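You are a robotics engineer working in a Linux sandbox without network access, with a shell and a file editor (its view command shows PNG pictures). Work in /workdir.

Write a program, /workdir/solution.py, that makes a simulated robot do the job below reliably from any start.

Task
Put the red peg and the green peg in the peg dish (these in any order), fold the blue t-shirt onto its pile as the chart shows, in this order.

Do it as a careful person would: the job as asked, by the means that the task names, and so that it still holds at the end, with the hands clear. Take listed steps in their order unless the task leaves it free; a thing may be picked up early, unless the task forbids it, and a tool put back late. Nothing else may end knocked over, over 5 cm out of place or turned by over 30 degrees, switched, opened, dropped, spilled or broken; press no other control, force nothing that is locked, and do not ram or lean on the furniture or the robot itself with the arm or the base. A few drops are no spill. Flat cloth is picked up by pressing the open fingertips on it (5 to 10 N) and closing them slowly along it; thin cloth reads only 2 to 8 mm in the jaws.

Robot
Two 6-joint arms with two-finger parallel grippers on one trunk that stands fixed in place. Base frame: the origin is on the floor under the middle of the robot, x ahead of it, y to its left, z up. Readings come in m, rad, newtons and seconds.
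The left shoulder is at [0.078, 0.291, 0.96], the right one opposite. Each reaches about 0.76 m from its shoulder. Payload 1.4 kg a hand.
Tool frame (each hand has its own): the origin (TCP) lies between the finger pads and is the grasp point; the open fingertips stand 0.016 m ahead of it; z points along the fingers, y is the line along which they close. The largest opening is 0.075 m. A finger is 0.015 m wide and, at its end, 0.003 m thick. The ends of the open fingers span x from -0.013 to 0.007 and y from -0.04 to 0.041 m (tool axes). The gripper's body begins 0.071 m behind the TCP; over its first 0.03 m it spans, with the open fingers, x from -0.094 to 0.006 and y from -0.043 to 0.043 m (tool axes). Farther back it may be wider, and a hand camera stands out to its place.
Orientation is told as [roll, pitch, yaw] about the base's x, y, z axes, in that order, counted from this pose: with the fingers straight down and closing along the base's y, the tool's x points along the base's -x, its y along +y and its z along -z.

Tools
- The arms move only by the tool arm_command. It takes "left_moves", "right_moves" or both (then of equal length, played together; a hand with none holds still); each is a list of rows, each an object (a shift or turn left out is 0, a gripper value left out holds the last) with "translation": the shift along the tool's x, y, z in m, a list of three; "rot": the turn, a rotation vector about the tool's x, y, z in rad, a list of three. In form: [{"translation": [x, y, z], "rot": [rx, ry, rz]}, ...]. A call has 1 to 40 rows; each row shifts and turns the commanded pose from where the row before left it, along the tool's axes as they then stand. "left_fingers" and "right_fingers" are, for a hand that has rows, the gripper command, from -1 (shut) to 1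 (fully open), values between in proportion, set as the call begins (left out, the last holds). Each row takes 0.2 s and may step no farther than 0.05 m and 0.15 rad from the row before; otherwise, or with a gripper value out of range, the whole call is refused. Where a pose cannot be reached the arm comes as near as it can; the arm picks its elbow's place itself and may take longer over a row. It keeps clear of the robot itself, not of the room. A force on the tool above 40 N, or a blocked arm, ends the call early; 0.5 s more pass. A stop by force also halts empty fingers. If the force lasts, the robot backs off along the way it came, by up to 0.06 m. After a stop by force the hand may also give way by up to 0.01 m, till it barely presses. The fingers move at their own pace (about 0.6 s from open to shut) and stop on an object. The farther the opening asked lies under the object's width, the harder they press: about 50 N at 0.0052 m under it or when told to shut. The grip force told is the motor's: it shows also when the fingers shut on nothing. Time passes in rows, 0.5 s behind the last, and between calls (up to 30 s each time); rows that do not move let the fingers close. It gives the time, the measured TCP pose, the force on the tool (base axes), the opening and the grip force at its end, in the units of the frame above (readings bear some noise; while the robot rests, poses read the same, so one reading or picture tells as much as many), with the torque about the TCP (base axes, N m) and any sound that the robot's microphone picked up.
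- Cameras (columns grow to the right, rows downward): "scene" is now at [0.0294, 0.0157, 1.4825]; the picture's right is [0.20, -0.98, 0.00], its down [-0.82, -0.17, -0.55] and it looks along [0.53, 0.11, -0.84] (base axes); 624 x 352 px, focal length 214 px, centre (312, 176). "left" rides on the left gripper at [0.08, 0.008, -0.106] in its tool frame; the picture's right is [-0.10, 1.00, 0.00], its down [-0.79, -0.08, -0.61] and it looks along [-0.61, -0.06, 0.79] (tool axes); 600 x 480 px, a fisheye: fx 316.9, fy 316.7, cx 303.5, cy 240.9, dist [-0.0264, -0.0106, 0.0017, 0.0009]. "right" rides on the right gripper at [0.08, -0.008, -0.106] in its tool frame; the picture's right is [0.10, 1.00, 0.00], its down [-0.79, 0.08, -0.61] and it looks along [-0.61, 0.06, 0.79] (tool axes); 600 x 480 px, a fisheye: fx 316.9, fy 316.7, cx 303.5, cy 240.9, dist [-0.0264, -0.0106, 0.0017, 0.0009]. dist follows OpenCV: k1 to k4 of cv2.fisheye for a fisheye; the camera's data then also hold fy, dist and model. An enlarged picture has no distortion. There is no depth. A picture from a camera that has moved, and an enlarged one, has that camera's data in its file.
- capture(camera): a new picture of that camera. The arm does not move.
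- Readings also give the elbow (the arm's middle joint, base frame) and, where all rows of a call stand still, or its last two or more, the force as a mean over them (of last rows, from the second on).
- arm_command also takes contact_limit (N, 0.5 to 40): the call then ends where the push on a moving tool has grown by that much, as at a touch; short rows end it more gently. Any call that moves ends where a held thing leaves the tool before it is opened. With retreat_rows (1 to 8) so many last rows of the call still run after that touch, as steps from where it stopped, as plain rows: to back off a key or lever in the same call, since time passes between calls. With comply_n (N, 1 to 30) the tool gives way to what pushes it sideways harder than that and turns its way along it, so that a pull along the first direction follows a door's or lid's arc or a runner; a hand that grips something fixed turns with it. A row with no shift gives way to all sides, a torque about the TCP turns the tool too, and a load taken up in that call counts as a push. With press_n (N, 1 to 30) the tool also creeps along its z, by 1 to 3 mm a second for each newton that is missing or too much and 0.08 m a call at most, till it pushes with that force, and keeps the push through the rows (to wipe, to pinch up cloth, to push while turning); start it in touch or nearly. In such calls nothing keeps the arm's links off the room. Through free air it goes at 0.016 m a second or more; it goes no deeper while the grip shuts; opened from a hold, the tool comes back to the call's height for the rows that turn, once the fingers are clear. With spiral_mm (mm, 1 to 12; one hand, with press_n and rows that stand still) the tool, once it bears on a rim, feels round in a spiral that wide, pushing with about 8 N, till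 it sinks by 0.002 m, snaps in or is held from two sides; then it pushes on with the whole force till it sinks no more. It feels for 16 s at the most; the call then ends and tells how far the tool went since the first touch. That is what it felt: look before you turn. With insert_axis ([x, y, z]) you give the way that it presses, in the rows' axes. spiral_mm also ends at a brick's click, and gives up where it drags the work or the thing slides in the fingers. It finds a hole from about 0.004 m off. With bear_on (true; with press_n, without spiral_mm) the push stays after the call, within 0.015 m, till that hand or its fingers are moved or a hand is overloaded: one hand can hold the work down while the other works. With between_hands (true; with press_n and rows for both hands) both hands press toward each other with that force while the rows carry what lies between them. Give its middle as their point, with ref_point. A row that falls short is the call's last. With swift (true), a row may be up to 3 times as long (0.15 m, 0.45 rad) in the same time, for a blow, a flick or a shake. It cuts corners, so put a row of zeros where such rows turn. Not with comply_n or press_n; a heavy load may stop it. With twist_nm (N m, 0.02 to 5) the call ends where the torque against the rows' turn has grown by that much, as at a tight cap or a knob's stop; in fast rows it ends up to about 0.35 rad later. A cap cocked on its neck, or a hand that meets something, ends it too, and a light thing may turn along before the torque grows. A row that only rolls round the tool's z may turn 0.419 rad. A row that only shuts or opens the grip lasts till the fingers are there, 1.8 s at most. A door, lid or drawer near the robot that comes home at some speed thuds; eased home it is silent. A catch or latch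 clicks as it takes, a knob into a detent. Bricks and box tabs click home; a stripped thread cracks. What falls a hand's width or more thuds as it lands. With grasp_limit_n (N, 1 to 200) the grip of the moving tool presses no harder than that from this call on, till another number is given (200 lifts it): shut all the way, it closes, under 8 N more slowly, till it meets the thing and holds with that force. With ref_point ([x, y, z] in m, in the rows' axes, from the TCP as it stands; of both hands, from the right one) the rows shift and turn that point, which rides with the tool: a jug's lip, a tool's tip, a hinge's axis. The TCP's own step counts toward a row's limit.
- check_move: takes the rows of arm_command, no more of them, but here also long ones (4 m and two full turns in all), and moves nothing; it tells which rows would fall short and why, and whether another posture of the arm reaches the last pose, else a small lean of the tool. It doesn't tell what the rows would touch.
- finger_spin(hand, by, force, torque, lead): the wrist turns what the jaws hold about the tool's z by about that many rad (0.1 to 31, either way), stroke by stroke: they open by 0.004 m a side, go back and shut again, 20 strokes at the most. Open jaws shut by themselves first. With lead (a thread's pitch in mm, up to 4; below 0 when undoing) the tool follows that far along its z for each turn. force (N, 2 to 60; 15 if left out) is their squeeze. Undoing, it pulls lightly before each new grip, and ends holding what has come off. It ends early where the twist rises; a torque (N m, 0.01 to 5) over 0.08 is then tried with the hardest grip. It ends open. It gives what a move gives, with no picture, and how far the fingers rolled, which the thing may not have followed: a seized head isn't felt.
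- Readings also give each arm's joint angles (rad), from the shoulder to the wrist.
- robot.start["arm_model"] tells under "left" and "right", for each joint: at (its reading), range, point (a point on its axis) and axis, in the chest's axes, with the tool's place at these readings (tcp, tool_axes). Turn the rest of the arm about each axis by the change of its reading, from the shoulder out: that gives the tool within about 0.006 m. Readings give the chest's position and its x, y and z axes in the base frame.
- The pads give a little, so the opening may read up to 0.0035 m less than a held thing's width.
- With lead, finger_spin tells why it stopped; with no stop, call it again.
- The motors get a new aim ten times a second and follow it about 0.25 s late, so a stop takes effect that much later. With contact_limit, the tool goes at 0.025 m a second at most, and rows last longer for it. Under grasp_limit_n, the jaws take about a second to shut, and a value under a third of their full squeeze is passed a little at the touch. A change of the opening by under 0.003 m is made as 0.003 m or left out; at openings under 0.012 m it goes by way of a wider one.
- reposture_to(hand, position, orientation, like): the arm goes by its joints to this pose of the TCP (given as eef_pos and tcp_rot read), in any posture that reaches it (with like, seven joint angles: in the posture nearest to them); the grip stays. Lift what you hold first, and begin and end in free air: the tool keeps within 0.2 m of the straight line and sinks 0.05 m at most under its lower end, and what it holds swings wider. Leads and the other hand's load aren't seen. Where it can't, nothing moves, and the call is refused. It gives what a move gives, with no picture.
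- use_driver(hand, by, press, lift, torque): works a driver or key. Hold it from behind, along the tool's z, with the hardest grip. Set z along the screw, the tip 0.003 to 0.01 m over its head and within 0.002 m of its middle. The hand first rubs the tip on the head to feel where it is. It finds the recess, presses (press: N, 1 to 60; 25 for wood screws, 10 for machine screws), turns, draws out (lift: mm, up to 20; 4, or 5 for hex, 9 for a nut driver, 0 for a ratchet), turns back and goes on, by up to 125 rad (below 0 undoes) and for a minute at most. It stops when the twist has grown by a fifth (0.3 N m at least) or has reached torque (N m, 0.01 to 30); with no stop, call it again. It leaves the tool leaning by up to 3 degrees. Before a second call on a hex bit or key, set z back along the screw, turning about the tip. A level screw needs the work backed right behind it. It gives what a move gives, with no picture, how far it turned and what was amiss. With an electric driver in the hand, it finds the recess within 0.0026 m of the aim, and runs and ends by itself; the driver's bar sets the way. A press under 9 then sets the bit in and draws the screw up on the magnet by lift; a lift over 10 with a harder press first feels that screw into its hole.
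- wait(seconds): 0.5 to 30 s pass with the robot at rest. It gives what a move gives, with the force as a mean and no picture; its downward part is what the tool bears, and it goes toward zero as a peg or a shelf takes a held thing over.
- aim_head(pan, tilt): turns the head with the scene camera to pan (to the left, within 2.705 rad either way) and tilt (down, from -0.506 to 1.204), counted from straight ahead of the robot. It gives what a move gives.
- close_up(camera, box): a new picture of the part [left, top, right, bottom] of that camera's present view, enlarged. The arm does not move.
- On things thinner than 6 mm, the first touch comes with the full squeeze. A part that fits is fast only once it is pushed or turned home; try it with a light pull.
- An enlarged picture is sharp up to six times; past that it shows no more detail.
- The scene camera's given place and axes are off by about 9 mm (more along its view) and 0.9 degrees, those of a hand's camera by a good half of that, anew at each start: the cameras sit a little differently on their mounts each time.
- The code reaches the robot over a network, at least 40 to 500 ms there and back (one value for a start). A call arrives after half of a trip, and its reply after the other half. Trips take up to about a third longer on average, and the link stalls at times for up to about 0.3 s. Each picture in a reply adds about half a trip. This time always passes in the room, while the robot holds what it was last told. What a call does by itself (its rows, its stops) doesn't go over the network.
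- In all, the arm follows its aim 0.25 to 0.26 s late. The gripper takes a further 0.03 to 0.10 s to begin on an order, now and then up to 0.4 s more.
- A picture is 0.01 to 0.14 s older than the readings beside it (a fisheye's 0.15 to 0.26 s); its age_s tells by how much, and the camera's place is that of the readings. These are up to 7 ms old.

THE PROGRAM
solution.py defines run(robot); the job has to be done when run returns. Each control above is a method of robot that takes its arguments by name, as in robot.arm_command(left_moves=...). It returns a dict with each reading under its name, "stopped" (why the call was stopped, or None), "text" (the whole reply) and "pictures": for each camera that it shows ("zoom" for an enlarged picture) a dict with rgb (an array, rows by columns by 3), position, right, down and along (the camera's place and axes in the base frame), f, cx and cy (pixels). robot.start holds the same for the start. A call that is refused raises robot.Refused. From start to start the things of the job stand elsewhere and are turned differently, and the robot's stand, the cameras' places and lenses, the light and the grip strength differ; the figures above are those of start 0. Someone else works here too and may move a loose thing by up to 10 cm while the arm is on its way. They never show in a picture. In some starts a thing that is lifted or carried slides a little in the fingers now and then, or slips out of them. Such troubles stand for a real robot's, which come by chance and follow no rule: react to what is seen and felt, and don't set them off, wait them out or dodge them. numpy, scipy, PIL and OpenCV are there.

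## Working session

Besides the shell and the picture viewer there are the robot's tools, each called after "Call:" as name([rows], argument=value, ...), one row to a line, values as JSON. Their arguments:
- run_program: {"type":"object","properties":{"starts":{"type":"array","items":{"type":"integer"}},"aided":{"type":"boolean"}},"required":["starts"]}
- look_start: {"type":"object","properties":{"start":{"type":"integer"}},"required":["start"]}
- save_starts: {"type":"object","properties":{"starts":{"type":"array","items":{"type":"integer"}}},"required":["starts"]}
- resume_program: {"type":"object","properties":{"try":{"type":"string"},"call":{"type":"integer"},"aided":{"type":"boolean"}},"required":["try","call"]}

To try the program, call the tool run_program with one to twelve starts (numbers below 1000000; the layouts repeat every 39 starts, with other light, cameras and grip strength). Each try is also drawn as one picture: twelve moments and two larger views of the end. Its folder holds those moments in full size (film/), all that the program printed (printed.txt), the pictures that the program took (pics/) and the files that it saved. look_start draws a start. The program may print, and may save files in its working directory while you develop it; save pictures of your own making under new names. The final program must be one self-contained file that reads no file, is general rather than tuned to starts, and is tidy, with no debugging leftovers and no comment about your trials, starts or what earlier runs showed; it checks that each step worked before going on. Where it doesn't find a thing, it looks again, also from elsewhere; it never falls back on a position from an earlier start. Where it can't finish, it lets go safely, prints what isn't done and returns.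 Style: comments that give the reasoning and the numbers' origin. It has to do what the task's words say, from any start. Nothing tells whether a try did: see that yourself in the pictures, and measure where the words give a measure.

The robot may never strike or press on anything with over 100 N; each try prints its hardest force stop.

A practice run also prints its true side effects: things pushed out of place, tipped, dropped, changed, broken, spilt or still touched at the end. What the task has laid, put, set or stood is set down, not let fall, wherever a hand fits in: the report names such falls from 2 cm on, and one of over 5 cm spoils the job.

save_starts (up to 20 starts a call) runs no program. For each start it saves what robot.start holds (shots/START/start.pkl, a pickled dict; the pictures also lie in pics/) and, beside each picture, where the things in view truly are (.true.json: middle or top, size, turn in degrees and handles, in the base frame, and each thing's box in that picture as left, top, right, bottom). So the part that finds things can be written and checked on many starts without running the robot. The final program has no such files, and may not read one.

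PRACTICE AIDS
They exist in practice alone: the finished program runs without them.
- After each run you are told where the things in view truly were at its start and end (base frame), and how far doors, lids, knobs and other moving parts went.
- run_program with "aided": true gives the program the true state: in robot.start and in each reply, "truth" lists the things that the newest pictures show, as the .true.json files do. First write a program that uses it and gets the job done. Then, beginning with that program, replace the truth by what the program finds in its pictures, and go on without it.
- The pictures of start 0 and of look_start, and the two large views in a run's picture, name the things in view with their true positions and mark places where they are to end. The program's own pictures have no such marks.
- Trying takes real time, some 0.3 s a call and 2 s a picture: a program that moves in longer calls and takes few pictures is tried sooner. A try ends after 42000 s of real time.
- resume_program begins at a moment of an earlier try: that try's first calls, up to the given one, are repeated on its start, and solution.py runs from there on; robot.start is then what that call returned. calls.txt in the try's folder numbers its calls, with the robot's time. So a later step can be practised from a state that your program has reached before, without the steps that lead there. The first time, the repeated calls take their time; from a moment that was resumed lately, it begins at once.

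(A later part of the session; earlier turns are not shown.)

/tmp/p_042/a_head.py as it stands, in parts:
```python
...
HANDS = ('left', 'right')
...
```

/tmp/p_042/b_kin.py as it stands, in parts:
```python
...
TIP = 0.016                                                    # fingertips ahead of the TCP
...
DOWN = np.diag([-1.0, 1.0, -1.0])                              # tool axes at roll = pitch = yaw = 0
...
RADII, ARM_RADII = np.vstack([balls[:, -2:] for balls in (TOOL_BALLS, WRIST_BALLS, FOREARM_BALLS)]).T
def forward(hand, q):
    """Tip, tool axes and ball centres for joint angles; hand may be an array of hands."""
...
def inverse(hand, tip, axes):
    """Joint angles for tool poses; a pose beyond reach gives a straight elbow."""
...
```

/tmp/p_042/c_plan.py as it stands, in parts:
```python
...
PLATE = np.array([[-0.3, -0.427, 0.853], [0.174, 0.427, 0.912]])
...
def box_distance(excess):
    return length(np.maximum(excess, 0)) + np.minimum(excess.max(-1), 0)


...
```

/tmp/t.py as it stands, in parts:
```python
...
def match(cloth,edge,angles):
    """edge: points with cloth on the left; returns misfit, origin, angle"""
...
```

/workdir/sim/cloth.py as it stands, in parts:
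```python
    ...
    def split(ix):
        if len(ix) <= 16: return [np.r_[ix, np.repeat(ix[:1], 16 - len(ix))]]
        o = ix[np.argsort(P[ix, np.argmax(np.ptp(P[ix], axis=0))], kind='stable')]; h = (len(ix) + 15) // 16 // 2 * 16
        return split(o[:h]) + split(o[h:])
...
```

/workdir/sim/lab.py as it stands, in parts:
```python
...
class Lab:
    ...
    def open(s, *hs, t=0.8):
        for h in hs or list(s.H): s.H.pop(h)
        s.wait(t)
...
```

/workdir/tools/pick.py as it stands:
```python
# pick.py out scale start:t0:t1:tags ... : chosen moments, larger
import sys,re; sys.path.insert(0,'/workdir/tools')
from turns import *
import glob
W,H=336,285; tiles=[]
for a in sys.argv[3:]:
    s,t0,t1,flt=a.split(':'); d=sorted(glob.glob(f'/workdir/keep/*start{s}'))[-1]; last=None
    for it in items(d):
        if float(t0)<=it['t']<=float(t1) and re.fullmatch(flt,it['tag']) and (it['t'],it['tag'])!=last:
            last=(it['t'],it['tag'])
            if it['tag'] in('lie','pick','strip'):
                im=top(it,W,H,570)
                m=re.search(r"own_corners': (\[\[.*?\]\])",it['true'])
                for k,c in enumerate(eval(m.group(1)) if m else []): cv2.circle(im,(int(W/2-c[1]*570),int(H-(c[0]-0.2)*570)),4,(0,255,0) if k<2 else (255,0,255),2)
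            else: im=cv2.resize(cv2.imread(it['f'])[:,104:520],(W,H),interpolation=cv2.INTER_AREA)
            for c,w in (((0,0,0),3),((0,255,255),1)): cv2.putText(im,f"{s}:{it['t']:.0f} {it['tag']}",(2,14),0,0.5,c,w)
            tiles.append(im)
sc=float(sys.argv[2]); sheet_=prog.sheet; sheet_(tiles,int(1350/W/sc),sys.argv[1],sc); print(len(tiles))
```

```bash
cd /workdir; grep -h "# box\|far fold\|push level\|# push \|# dish \[" keep/042_start{213,226,229,211,233,195}/log.txt | cut -c1-200; python tools/pick.py view/a.png 0.66 213:140:260:'lie|strip|folded' 226:160:260:'lie|strip|folded' 229:150:260:'lie|strip|folded' 233:246:302:'pick|hung' 211:275:320:'pick'
```

```text
   # dish [0.361 0.532] (array([0.378, 0.537]), array([0.124, 0.134]), np.float64(1.5707963267948966))
   # dish [0.361 0.531] (array([0.377, 0.539]), array([0.119, 0.131]), np.float64(1.6262949227917098))
   # dish [0.361 0.541] 90.0 misfit 0.0062
   # far fold: widths {1: np.float64(0.1583799153331113), 0: np.float64(0.15804958515097828)} points {1: np.float64(0.21053214301644732), 0: np.float64(0.24662561141510755)}
   # box [ 0.352 -0.007] 87.6509 size 0.1788 0.4171 fill 0.995 widths [0.179 0.183 0.182 0.176 0.167]
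   # dish [0.404 0.549] (array([0.41 , 0.554]), array([0.124, 0.132]), np.float64(0.8760582255952255))
   # dish [0.403 0.55 ] (array([0.409, 0.553]), array([0.125, 0.133]), np.float64(0.8760586916484162))
   # dish [0.406 0.554] 48.5763 misfit 0.0071
   # far fold: widths {1: np.float64(0.16834075425973288), 0: np.float64(0.15706227432487488)} points {1: np.float64(0.22457881520679793), 0: np.float64(0.29405248626414937)}
   # box [ 0.39  -0.033] 85.359 size 0.1708 0.421 fill 0.9992 widths [0.165 0.17  0.172 0.169 0.172]
   # dish [0.529 0.515] (array([0.533, 0.535]), array([0.13 , 0.134]), np.float64(1.5707963267948966))
   # dish [0.529 0.515] (array([0.533, 0.535]), array([0.134, 0.134]), np.float64(0.0))
   # dish [0.533 0.519] 90.0 misfit 0.0069
   # far fold: widths {1: np.float64(0.16645217563136144), 0: np.float64(0.1599275361876028)} points {1: np.float64(0.2197118704662813), 0: np.float64(0.303451734567953)}
   # box [ 0.401 -0.019] 88.453 size 0.1722 0.4157 fill 0.9977 widths [0.173 0.173 0.169 0.169 0.17 ]
   # dish [0.418 0.108] (array([0.405, 0.099]), array([0.128, 0.129]), np.float64(1.0460002605495253))
   # dish [0.417 0.108] (array([0.402, 0.108]), array([0.129, 0.131]), np.float64(2.677944230711241))
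   # dish [0.417 0.109] 152.0026 misfit 0.0045
   # push dish side 3 slant 0.0 way 0.22 turn 0.0 expect [0.52  0.303] hand 0 opening 0.075 short None
   # push level 0.0003 [-1.9  0.6  7.3]
   # dish [0.516 0.303] 152.7188 misfit 0.0065
   # push dish side 3 slant 0.0 way 0.0729 turn 0.0 expect [0.55  0.368] hand 0 opening 0.075 short 0.0019
   # push level 0.0003 [-2.6  0.4  7.3]
   # dish [0.548 0.368] 152.7188 misfit 0.007
   # far fold: widths {1: np.float64(0.158), 0: np.float64(0.16480007714228723)} points {1: np.float64(0.2126270572766621), 0: np.float64(0.28628251205224103)}
   # box [ 0.391 -0.043] 82.9526 size 0.1801 0.4264 fill 0.9948 widths [0.164 0.173 0.176 0.183 0.196]
   # box [0.392 0.093] 174.8434 size 0.1845 0.2199 fill 0.9966 widths [0.178 0.179 0.182 0.19  0.192]
   # dish [0.431 0.254] (array([0.427, 0.283]), array([0.118, 0.126]), np.float64(1.5707963267948966))
   # dish [0.431 0.255] (array([0.432, 0.28 ]), array([0.12 , 0.128]), np.float64(1.5707963267948966))
   # dish [0.433 0.255] 88.5676 misfit 0.0047
   # push dish side 0 slant 0.0 way 0.0961 turn 0.0 expect [0.435 0.351] hand 0 opening 0.075 short None
   # push level 0.0014 [-0.7 -1.5  6.7]
   # dish [0.437 0.313] 85.7028 misfit 0.005
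   # push dish side 0 slant 0.0 way 0.0318 turn 2.7354 expect [0.439 0.345] hand 0 opening 0.075 short 0.03
   # push level 0.0011 [-0.5  0.   8.5]
   # dish [0.439 0.337] 84.8573 misfit 0.0051
   # far fold: widths {1: np.float64(0.158), 0: np.float64(0.16060246822254393)} points {1: np.float64(0.20941843072442767), 0: np.float64(0.29100802385784086)}
   # box [ 0.386 -0.035] 84.0412 size 0.1701 0.4176 fill 0.9957 widths [0.155 0.164 0.17  0.172 0.18 ]
   # box [0.397 0.104] 177.1352 size 0.1884 0.2215 fill 0.9875 widths [0.173 0.184 0.188 0.195 0.183]
   # dish [0.492 0.27 ] (array([0.533, 0.277]), array([0.124, 0.141]), np.float64(2.0899425300771783))
   # dish [0.491 0.27 ] (array([0.535, 0.277]), array([0.127, 0.145]), np.float64(2.1293950978083167))
   # dish [0.493 0.272] 29.5402 misfit 0.0041
   # push dish side 1 slant 0.0 way 0.1266 turn 0.0 expect [0.431 0.382] hand 0 opening 0.075 short None
   # push level -0.0016 [ 0.5 -0.2  5.8]
   # dish [0.425 0.37 ] 37.4184 misfit 0.0041
21
```

View /workdir/view/a.png

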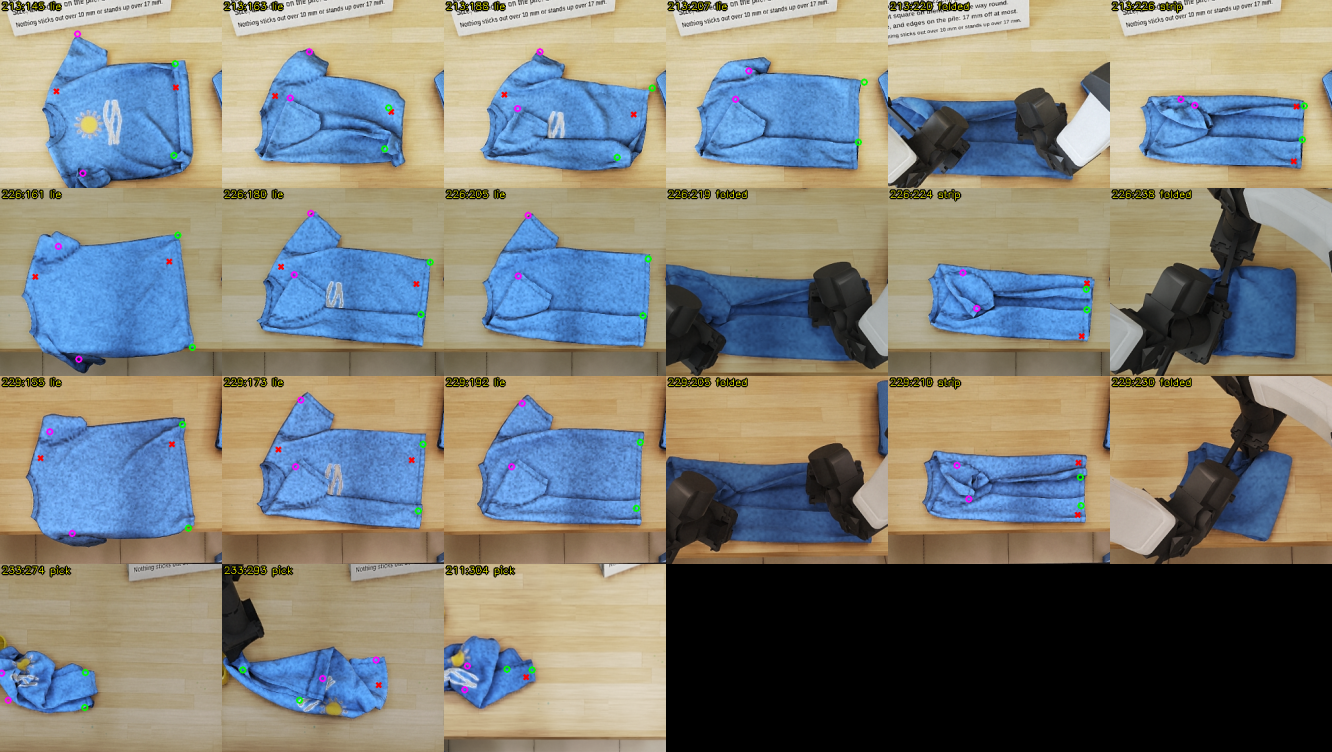

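```bash
cd /workdir; awk '/# box \[/{f=1} f' keep/042_start229/log.txt | grep -v "lag mm\|mount" | cut -c1-250 | head -75; grep -c "!!" keep/042_start*/log.txt; grep -h "!!" keep/042_start{195,197,211,213,221,222,223,226,229,230,233}/log.txt | cut -c1-170 | sed 's/[0-9.]\+/N/g' | sort | uniq -c
```

```text
   # box [ 0.401 -0.019] 88.453 size 0.1722 0.4157 fill 0.9977 widths [0.173 0.173 0.169 0.169 0.17 ]
   # pair gap 0.0228 cost 1.8267
   # transit fault 0.0019
154 t=214.7 cpu 0.9 real 12 arm_command left_moves=12 left_fingers=0.07 right_moves=12 right_fingers=0.07 swift=True
      l p=[ 0.314 -0.203  0.833] F=[-3.7, 8.1, -1.2] w=0.04
      r p=[ 0.452 -0.207  0.825] F=[-1.4, 0.5, 1.1] w=0.0401
155 t=None cpu 0.0 real 3 capture camera=left
   # shift [-0.013 -0.005] misfit 0.0247
   # hover 0 [ 0.33 -0.21] closing 67.1717 tilt 0.45
156 t=None cpu 0.3 real 4 capture camera=right
   # shift [-0.014  0.005] misfit 0.0235
   # hover 1 [ 0.47  -0.211] closing 135.9267 tilt 0.225
   # press fault 0.0026
157 t=218.0 cpu 0.5 real 108 arm_command left_moves=8 right_moves=8
      l p=[ 0.31  -0.211  0.765] F=[1.6, -2.5, 6.7] w=0.04
      r p=[ 0.453 -0.21   0.759] F=[1.1, 1.3, 7.0] w=0.04
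      !! left hand out of reach, approached as far as the arm can: row 8 (row 8: the arm would meet the robot's body; short by 0.005 m and 0.017 rad)
158 t=218.8 cpu 0.0 real 56 reposture_to hand=left position=[0.3096, -0.2111, 0.765] orientation=[0.007, -0.468, -0.4]
159 t=219.7 cpu 0.0 real 54 reposture_to hand=right position=[0.4526, -0.21, 0.7591] orientation=[0.016, -0.222, 0.801]
160 t=221.3 cpu 0.0 real 102 arm_command left_moves=5 right_moves=5
      l p=[ 0.31  -0.211  0.765] F=[2.5, -4.9, 7.0] w=0.04
      r p=[ 0.453 -0.21   0.759] F=[1.8, 1.2, 7.0] w=0.04
161 t=222.5 cpu 0.0 real 86 arm_command left_moves=3 left_fingers=-1.0 right_moves=3 right_fingers=-1.0
      l p=[ 0.315 -0.201  0.764] F=[-1.2, 4.6, 8.3] w=0.0043
      r p=[ 0.448 -0.208  0.759] F=[-1.8, 1.9, 7.1] w=0.0043
   # reads 0.0043 0.0043
   # lead fault 0.0108
162 t=227.8 cpu 1.1 real 405 arm_command left_moves=20 right_moves=20
      l p=[0.311 0.132 0.797] F=[6.5, 7.5, -3.1] w=0.0043
      r p=[0.457 0.089 0.817] F=[3.1, -12.0, 11.6] w=0.0038
      !! left hand out of reach, approached as far as the arm can: row 18 (row 18: the arm would meet the robot's body; short by 0.021 m and 0.07 rad)
163 t=228.6 cpu 0.0 real 64 reposture_to hand=left position=[0.3107, 0.1323, 0.7966] orientation=[0.192, -0.749, -0.464]
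      !! stopped (left hand): the arm was blocked (hand on the other arm); the commanded pose is now the measured one
164 t=230.4 cpu 0.1 real 137 arm_command left_moves=4 right_moves=4
      l p=[0.324 0.158 0.779] F=[-3.1, 18.0, 5.5] w=0.0043
      r p=[0.449 0.07  0.774] F=[-5.7, -23.3, 5.3] w=0.004
165 t=None cpu 0.0 real 8 close_up camera=scene box=[164, 130, 384, 254]
   # TRUE folded {'own_corners': [[0.429, 0.084, 0.766], [0.351, 0.148, 0.782], [0.464, 0.105, 0.745], [0.366, 0.105, 0.766]], 'neck': [0.427, 0.202, 0.742], 'lies_open': 0.26, 'top_z': 0.792, 'size': None, 'centre': [0.389, 0.088, 0.752], 'yaw': Non
166 t=232.2 cpu 0.0 real 107 arm_command left_moves=3 left_fingers=-0.2 right_moves=3 right_fingers=-0.2
      l p=[0.314 0.124 0.774] F=[-0.3, 1.2, -0.1] w=0.0284
      r p=[0.461 0.125 0.781] F=[0.7, 0.3, -0.4] w=0.0299
   # lead fault 0.0029
167 t=233.9 cpu 0.1 real 93 arm_command left_moves=5 right_moves=5
      l p=[0.315 0.181 0.822] F=[0.0, -0.9, -3.3] w=0.0284
      r p=[0.458 0.181 0.81 ] F=[-1.1, -2.0, -1.4] w=0.0299
   # transit fault 0.001
168 t=236.8 cpu 0.1 real 70 arm_command left_moves=11 right_moves=11 swift=True
      l p=[0.159 0.472 1.041] F=[-2.1, -1.2, -3.4] w=0.0284
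      r p=[ 0.157 -0.467  1.035] F=[0.7, -1.5, 2.7] w=0.0299
169 t=None cpu 0.0 real 3 close_up camera=scene box=[162, 118, 450, 273]
   # TRUE seen {'own_corners': [[0.456, 0.219, 0.777], [0.356, 0.221, 0.757], [0.455, 0.18, 0.745], [0.376, 0.123, 0.768]], 'neck': [0.376, 0.246, 0.742], 'lies_open': 0.28, 'top_z': 0.79, 'size': None, 'centre': [0.402, 0.13, 0.753], 'yaw': None} ti
   # package [0.411 0.131] 102.204 size 0.1927 0.2119 fill 0.976
   # drag hand 0 cost 0.0292
   # transit fault 0.0
170 t=240.2 cpu 1.0 real 8 arm_command left_moves=8 left_fingers=1.0 swift=True
      l p=[0.397 0.133 0.822] F=[-3.6, 0.5, -0.1] w=0.0749
   # press fault 0.0004
171 t=242.0 cpu 0.0 real 65 arm_command left_moves=6
      l p=[0.397 0.133 0.763] F=[-2.1, 0.6, 10.0] w=0.0749
172 t=244.6 cpu 0.0 real 169 arm_command left_moves=10
      l p=[0.358 0.117 0.766] F=[1.5, -0.4, 9.5] w=0.0745
   # drag short [ 0.018 -0.006 -0.003]
   # lead fault 0.0005
173 t=245.7 cpu 0.0 real 57 arm_command left_moves=2
      l p=[0.359 0.115 0.826] F=[2.2, -0.1, -2.0] w=0.0749
   # transit fault 0.0
   # Traceback (most recent call last):
  File "solution.py", line 1999, in run
    try: main(Spy(robot))
         ~~~~^^^^^^^^^^^^
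  File "solution.py", line 2046, in main
    if not flat and robot.start.get('t', 9) is not None and robot.start.get('t', 9) < 1: return _run(robot)
                                                                                                ~~~~^^^^^^^
  File "solution.py", line 1954, in run
    fold_shirt(body, stage)
keep/042_start195/log.txt:0
keep/042_start197/log.txt:0
keep/042_start207/log.txt:14
keep/042_start211/log.txt:0
keep/042_start213/log.txt:4
keep/042_start221/log.txt:0
keep/042_start222/log.txt:0
keep/042_start223/log.txt:0
keep/042_start226/log.txt:0
keep/042_start229/log.txt:3
keep/042_start230/log.txt:0
keep/042_start233/log.txt:3
      9       !! left hand out of reach, approached as far as the arm can: row N (row N: the arm would meet the robot's body; short by N m and N rad)
      1       !! stopped (left hand): the arm was blocked (hand on the other arm); the commanded pose is now the measured one
```

```bash
cd /workdir; cat > /tmp/rf.py <<'EOF'
import re,glob,sys,numpy as np
sys.path.insert(0,'/workdir/tools'); import prog
G=globals(); prog.use(G,'h')
num=lambda s:np.array([float(x) for x in re.findall(r'-?\d+\.?\d*',s)])
for d in sorted(glob.glob('keep/04[012]*')):
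    if d.endswith(('207','149')): continue
    L=open(d+'/log.txt').read().split('\n')
    for i,l in enumerate(L):
        if '!!' in l and 'reposture' not in l:
            ctx=next(x for x in L[i::-1] if re.search(r'# (box|lie|far fold|ROUND|push|drag|peg|far end|package)',x))[5:22]
            t=next(x for x in L[i::-1] if re.match(r' *\d+ t=',x)).split()[1]; fault=next(x for x in L[i::-1] if 'fault' in x)[5:]
            hand=int('right hand' in l); rp=next((x for x in L[i:i+8] if 'reposture_to hand='+HANDS[hand] in x),None); s=''
            if rp:
                p=num(rp.split('position=')[1]); ax=Rotation.from_euler('xyz',p[3:6]).as_matrix()@DOWN; q=inverse(hand,p[:3]+TIP*ax[:,2],ax); b=forward(hand,q)[2]
                fr=box_distance(np.abs(b-PLATE.mean(0))-np.ptp(PLATE,axis=0)/2)-RADII; k=np.argsort(fr)[:3]; s=f'p {p.round(2)} q {q.round(2)} balls {k} {fr[k].round(3)} at {b[k[0]].round(3)}'
            print(d[5:],t,ctx,'|',fault,'|',re.sub('hand out of reach, approached as far as the arm can:|the commanded.*|the arm would meet','',l)[9:95],s)
EOF
python /tmp/rf.py
```

```text
040_start117 t=405.2 lie: misfit 0.011 | transit fault 0.0 | left  row 8 (row 8: the arm can't take that pose from this posture; short by 0.023 m a p [ 0.61  0.18  0.85 -0.05  0.22  1.75] q [0.09 1.3  0.32 1.41 1.38 1.85] balls [17 18 19] [0.158 0.216 0.276] at [0.333 0.276 1.03 ]
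040_start123 t=33.6 peg green (array( | press fault 0.001 | stopped in row 4 (right hand): the force on the tool passed its limit at 40 N (the rea 
040_start127 t=141.0 ROUND side newer  | lead fault 0.0011 | stopped in row 10 (right hand): the arm was blocked;  
041_start164 t=356.7 ROUND end newer 1 | lead fault 0.0297 | left  row 12 (row 12:  the robot's body; short by 0.019 m and 0.122 rad) p [ 0.27 -0.17  0.79 -0.21 -0.12  0.9 ] q [1.14 0.94 1.24 0.83 1.77 2.02] balls [13 14  5] [0.007 0.031 0.042] at [ 0.199 -0.233  0.879]
041_start164 t=356.7 ROUND end newer 1 | lead fault 0.0297 | right  row 12 (row 12:  the other arm; short by 0.011 m and 0.052 rad) p [ 0.52 -0.17  0.79  0.35 -0.02  0.37] q [ 0.18  1.28  0.59  1.31  1.23 -0.2 ] balls [17 18 13] [0.158 0.207 0.26 ] at [ 0.329 -0.251  1.035]
041_start164 t=356.7 ROUND end newer 1 | lead fault 0.0297 | the left forearm leant on something, up to 10 N p [ 0.27 -0.17  0.79 -0.21 -0.12  0.9 ] q [1.14 0.94 1.24 0.83 1.77 2.02] balls [13 14  5] [0.007 0.031 0.042] at [ 0.199 -0.233  0.879]
041_start164 t=356.7 ROUND end newer 1 | lead fault 0.0297 | stopped in row 12 (right hand): the arm was blocked (upper arm on the other arm);  p [ 0.52 -0.17  0.79  0.35 -0.02  0.37] q [ 0.18  1.28  0.59  1.31  1.23 -0.2 ] balls [17 18 13] [0.158 0.207 0.26 ] at [ 0.329 -0.251  1.035]
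041_start167 t=297.5 box [ 0.374 -0.03 | press fault 0.006 | left  row 8 (row 8:  the robot's body; short by 0.009 m and 0.017 rad) p [ 0.3  -0.22  0.77 -0.   -0.47 -0.46] q [1.18 1.28 0.65 0.85 1.87 0.66] balls [13 14 12] [0.016 0.034 0.062] at [ 0.196 -0.171  0.827]
041_start167 t=301.5 box [ 0.374 -0.03 | press fault 0.006 | left  row 6 (row 6:  the robot's body; short by 0.008 m and 0.017 rad) p [ 0.3  -0.22  0.77  0.   -0.46 -0.47] q [1.18 1.28 0.64 0.85 1.87 0.66] balls [13 14 12] [0.016 0.035 0.062] at [ 0.196 -0.17   0.827]
041_start167 t=305.4 box [ 0.374 -0.03 | press fault 0.006 | left  row 5 (row 5:  the robot's body; short by 0.008 m and 0.017 rad) p [ 0.3  -0.22  0.77  0.01 -0.46 -0.47] q [1.18 1.29 0.63 0.87 1.87 0.65] balls [13 14 12] [0.015 0.034 0.062] at [ 0.196 -0.169  0.828]
041_start167 t=319.9 box [ 0.374 -0.03 | lead fault 0.0066 | left  row 17 (row 17:  the robot's body; short by 0.006 m and 0.07 rad) 
041_start175 t=120.0 ROUND end newer 0 | lead fault 0.014 | left  row 7 (row 7:  the other arm; short by 0.022 m and 0.052 rad) p [ 0.23 -0.02  0.99 -0.01 -0.3  -0.73] q [1.08 0.26 1.47 1.13 1.66 0.34] balls [0 1 2] [0.085 0.097 0.115] at [ 0.233 -0.024  0.992]
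041_start175 t=279.8 push pile side 3  | transit fault 0.0 | right  row 10 (row 10: joint 4 at its end (1 is at the shoulder); short by 0.012 m and p [ 0.38 -0.    0.87 -0.01  0.17  1.42] q [ 0.84  1.09  0.67  1.52  1.67 -0.58] balls [17 18  5] [0.14  0.16  0.166] at [ 0.23  -0.112  1.083]
041_start175 t=281.7 push pile side 3  | transit fault 0.0 | right  row 1 (row 1: joint 4 at its end (1 is at the shoulder); short by 0.003 m and 0 p [ 0.38 -0.    0.87 -0.01  0.17  1.43] q [ 0.84  1.09  0.67  1.52  1.67 -0.58] balls [17 18  5] [0.139 0.159 0.164] at [ 0.229 -0.111  1.082]
041_start175 t=283.4 push pile side 3  | transit fault 0.0 | right  row 1 (row 1: joint 4 at its end (1 is at the shoulder); short by 0.003 m and 0 p [ 0.38 -0.    0.86 -0.    0.18  1.43] q [ 0.84  1.1   0.66  1.53  1.67 -0.58] balls [17 18  5] [0.138 0.158 0.164] at [ 0.23 -0.11  1.08]
041_start186 t=141.8 ROUND end newer 0 | lead fault 0.0028 | stopped in row 13 (left hand): the force on the tool passed its limit at 40 N (the rea 
042_start213 t=232.8 box [ 0.352 -0.00 | press fault 0.0111 | left  row 3 (row 3:  the robot's body; short by 0.003 m and 0.017 rad) p [ 0.28 -0.21  0.77 -0.02 -0.48 -0.67] q [1.19 1.06 1.09 0.55 1.79 0.47] balls [13 14  9] [0.01  0.021 0.043] at [ 0.187 -0.133  0.828]
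042_start213 t=235.7 box [ 0.352 -0.00 | press fault 0.0111 | left  row 2 (row 2:  the robot's body; short by 0.007 m and 0.017 rad) p [ 0.28 -0.21  0.77 -0.02 -0.48 -0.67] q [1.19 1.05 1.09 0.56 1.78 0.47] balls [13 14  9] [0.009 0.021 0.043] at [ 0.187 -0.132  0.829]
042_start213 t=238.5 box [ 0.352 -0.00 | press fault 0.0111 | left  row 2 (row 2:  the robot's body; short by 0.007 m and 0.017 rad) p [ 0.28 -0.21  0.77 -0.02 -0.48 -0.67] q [1.19 1.06 1.09 0.56 1.78 0.47] balls [13 14  9] [0.009 0.021 0.043] at [ 0.187 -0.133  0.829]
042_start213 t=249.3 box [ 0.352 -0.00 | lead fault 0.0068 | left  row 1 (row 1:  the robot's body; short by 0.008 m and 0.07 rad) p [ 0.28 -0.21  0.77 -0.03 -0.5  -0.66] q [1.19 1.04 1.13 0.52 1.79 0.47] balls [13 14  9] [0.01  0.021 0.043] at [ 0.187 -0.132  0.828]
042_start229 t=218.0 box [ 0.401 -0.01 | press fault 0.0026 | left  row 8 (row 8:  the robot's body; short by 0.005 m and 0.017 rad) p [ 0.31 -0.21  0.76  0.01 -0.47 -0.4 ] q [1.16 1.24 0.75 0.81 1.89 0.71] balls [13 14 12] [0.021 0.039 0.066] at [ 0.2   -0.165  0.824]
042_start229 t=227.8 box [ 0.401 -0.01 | lead fault 0.0108 | left  row 18 (row 18:  the robot's body; short by 0.021 m and 0.07 rad) p [ 0.31  0.13  0.8   0.19 -0.75 -0.46] q [ 0.77  0.14  2.71 -0.39  1.96  0.24] balls [14 13 12] [0.014 0.019 0.024] at [0.206 0.159 0.859]
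042_start229 t=228.6 box [ 0.401 -0.01 | lead fault 0.0108 | stopped (left hand): the arm was blocked (hand on the other arm);  
042_start233 t=175.2 box [ 0.386 -0.03 | press fault 0.0103 | left  row 5 (row 5:  the robot's body; short by 0.009 m and 0.017 rad) p [ 0.3  -0.21  0.77 -0.01 -0.47 -0.48] q [1.18 1.15 0.91 0.71 1.86 0.64] balls [13 14 12] [0.013 0.029 0.056] at [ 0.191 -0.153  0.827]
042_start233 t=177.9 box [ 0.386 -0.03 | press fault 0.0103 | left  row 3 (row 3:  the robot's body; short by 0.009 m and 0.017 rad) p [ 0.3  -0.21  0.77 -0.01 -0.47 -0.48] q [1.17 1.15 0.91 0.7  1.86 0.63] balls [13 14 12] [0.014 0.029 0.057] at [ 0.191 -0.153  0.827]
042_start233 t=181.2 box [ 0.386 -0.03 | press fault 0.0103 | left  row 3 (row 3:  the robot's body; short by 0.006 m and 0.017 rad) p [ 0.3  -0.21  0.77 -0.   -0.46 -0.49] q [1.17 1.15 0.91 0.72 1.86 0.63] balls [13 14 12] [0.013 0.029 0.057] at [ 0.191 -0.152  0.828]
```

```bash
cd /workdir; ls; wc -l p/*.py; cat build.sh; cat e.py; cat tools/dev.py
```

```text
build.sh
e.py
e1.py
e2.py
e3.py
e4.py
e5.py
emu.sh
keep
log.txt
old
p
pics
rep.sh
runs
shots
sim
solution.py
src
start0
tools
view
    61 p/a_head.py
   101 p/b_kin.py
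   197 p/c_plan.py
   230 p/d_see.py
   201 p/e_arms.py
   170 p/f_pegs.py
   221 p/f_push.py
   178 p/g_cloth.py
   371 p/h_spread.py
   215 p/i_fold.py
    24 p/j_run.py
  1969 total
#!/bin/bash
# development build: parts + dev aids + experiment
cd /workdir; cat p/[a-y]_*.py tools/dev.py ${1:-e.py} > solution.py
END = 1798597172; PEEK, CAP = False, (END - _T0) / 60 - 15
FLIP = 1 if START in (197, 213, 223, 230) else -1
import types
def zoom(body, pile, tag):
    body.park(); body.scene(pile.middle + 0.17 * heading(np.arange(8) * np.pi / 4)); tell(body, tag); slabs(body)
_pegs = put_pegs
def put_pegs(body, table):
    try: _pegs(body, table)
    except Trouble as e: note('PEGS FAILED', e); body.park()
_far = fold_far_side
def fold_far_side(*a):
    globals().update(CAP=(END - _T0) / 60); return _far(*a)
_put = put_on_pile
def put_on_pile(body, stage):
    globals().update(PEEK=True); _put(body, stage); side_look(body, stage.pile); globals().update(PEEK=False)
_restore = Stage.restore
def restore(s):
    _restore(s); on_pile(s.body, s.pile); note('TRUTH', true(s.body))
Stage.restore = restore
def side_look(body, pile):
    """hand-camera views of the pile from low angles"""
    goals = {}
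    for hand in BOTH:
        tip = at_height(pile.middle + [-0.1, 0.17 * SIDE[hand]], PILE_TOP + 0.09)
        q = inverse(hand, tip, tool_axes(-0.9 * SIDE[hand], 1.0))
        if np.all(q > JOINT_MIN) and np.all(q < JOINT_MAX): goals[hand] = q
    with contextlib.suppress(Trouble):
        body.transit(goals, opening=FULL_OPENING); peek(body, goals)
    body.park()
def main(robot):
    emu = "EMU" in globals(); flat = _os.environ.get('FLAT')
    if not flat and robot.start.get('t', 9) is not None and robot.start.get('t', 9) < 1: return _run(robot)
    if emu:
        for k, p in enumerate(EMU.pegs): p[0][:2] = np.array(EMU.L['dish'][:2]) + [0, 0.04 * k - 0.02]
    body = resumed(robot); table = Table(body); stage = Stage(body, table)
    if emu and flat:
        globals().update(TOLERANCE=0.06)
        stage.clear(); EMU.cl.place(stage.at(0.01), bearing(int(flat) * stage.along), False); EMU.cl.settle(0.2)
        fold_shirt(body, stage)
    else:
        globals().update(PEEK=True, CAP=60)
        if area(stage.shirt()) > 0.06:
            turn_round(body, stage, fold_hem_up(body, stage, types.SimpleNamespace(hem_hand=1, up=np.array([0.05, 1.0]))))
        else: turn_round(body, stage, -stage.out)
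        put_on_pile(body, stage)
    note('TRUTH', true(body)); side_look(body, stage.pile); note('ALL DONE')
# ---- development only
import time as _time, builtins as _b, pickle as _pk, traceback as _tb
np.set_printoptions(precision=3, suppress=True, linewidth=220)
_log = open('log.txt', 'w')
_T0 = _time.time(); CAP = 55; import os as _os, re as _re; START = int(_re.findall(r'\d+', _os.getcwd())[-1])
def note(*a): _b.print('   #', *[round(float(x), 4) if isinstance(x, (float, np.floating)) else x for x in a], file=_log, flush=True)
def dump(name, img): cv2.imwrite(name + '.png', img)
class Spy:
    def __init__(s, r): s.r = r; s.start = r.start; s.Refused = r.Refused; s.n = 0; s.body = None; s.truth = r.start.get('truth'); s.cpu = _time.process_time()
    def __getattr__(s, name):
        def call(**kw):
            if _time.time() - _T0 > CAP * 60: raise TimeoutError('dev cap')
            t = _time.time(); cpu = _time.process_time() - s.cpu; r = getattr(s.r, name)(**kw); s.n += 1; s.truth = r.get('truth', s.truth)
            hs = [h for h in HANDS if h + '_moves' in kw and h + '_eef_pos' in r]
            msg = f"{s.n:3d} t={r.get('t')} cpu {cpu:.1f} real {_time.time() - t:.0f} {name} " + ' '.join(f'{k}={len(v) if "moves" in k else round(v, 2) if isinstance(v, float) else v}' for k, v in kw.items())
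            for h in hs: msg += f"\n      {h[0]} p={np.array(r[h + '_eef_pos'])} F={r[h + '_contact_force']} w={r[h + '_gripper_width']}"
            for l in r['text'].split('\n'):
                if l and not l.startswith(('t:', 'chest', 'head', 'left_', 'right_', 'left joints allow', 'right joints allow', 'stops so far')) and name not in ('capture', 'close_up'): msg += '\n      !! ' + l[:600]
            _b.print(msg, file=_log, flush=True); s.cpu = _time.process_time(); return r
        return call
def true(body, name='blue t-shirt'):
    return next((t for t in body.robot.truth or [] if t['name'] == name and 'centre' in t), None)
_send0 = Body._send
def _send1(s, path, hands, opening, **o):
    ok = _send0(s, path, hands, opening, **o)
    note('lag mm', *[((s.pose(h)[0] - forward(h, s.aim[h])[0]) * 1000).round(0) for h in hands], 'mrad', *[((s.aim[h] - s.joints()[h]) * 1000).round(0) for h in hands]); return ok
Body._send = _send1
_run = run
def run(robot):
    try: main(Spy(robot))
    except Exception: note(_tb.format_exc())
def look(body, tag):
    p = np.array([body.tip(h) for h in BOTH if np.abs(body.aim[h] - PARK[h]).max() > 0.2]); m = p.mean(0)
    c = body.wide.pixels(m - UP * max(m[2] - TABLE - 0.04, 0) / 2 + [0.04, 0, 0]); r = np.array([110, 62]) * (1.4 if m[2] > 1.05 else 1.0)
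    body.robot.close_up(camera='scene', box=np.clip([c - r, c + r], 0, [624, 352]).astype(int).ravel().tolist()); tell(body, tag)
def tell(body, tag):
    t = true(body); note('TRUE', tag, t and {k: t.get(k) for k in ('own_corners', 'neck', 'lies_open', 'top_z', 'size', 'centre', 'yaw')}, 'tips', body.tip(0), body.tip(1))
PEEK = False
def peek(body, hands):
    if PEEK:
        for h in hands: body.robot.capture(camera=HANDS[h])
def resumed(robot):
    robot.start = dict(robot.start); robot.start['pictures'] = {h: robot.capture(camera=h)['pictures'][h] for h in HANDS}
    return Body(robot)
def slabs(body): note('TRUE', [(t['name'][:6], t['centre'], t.get('yaw', t.get('turn_deg'))) for t in body.robot.truth or [] if t['name'] in ('folded blue t-shirt', 'peg dish') and 'centre' in t])
```

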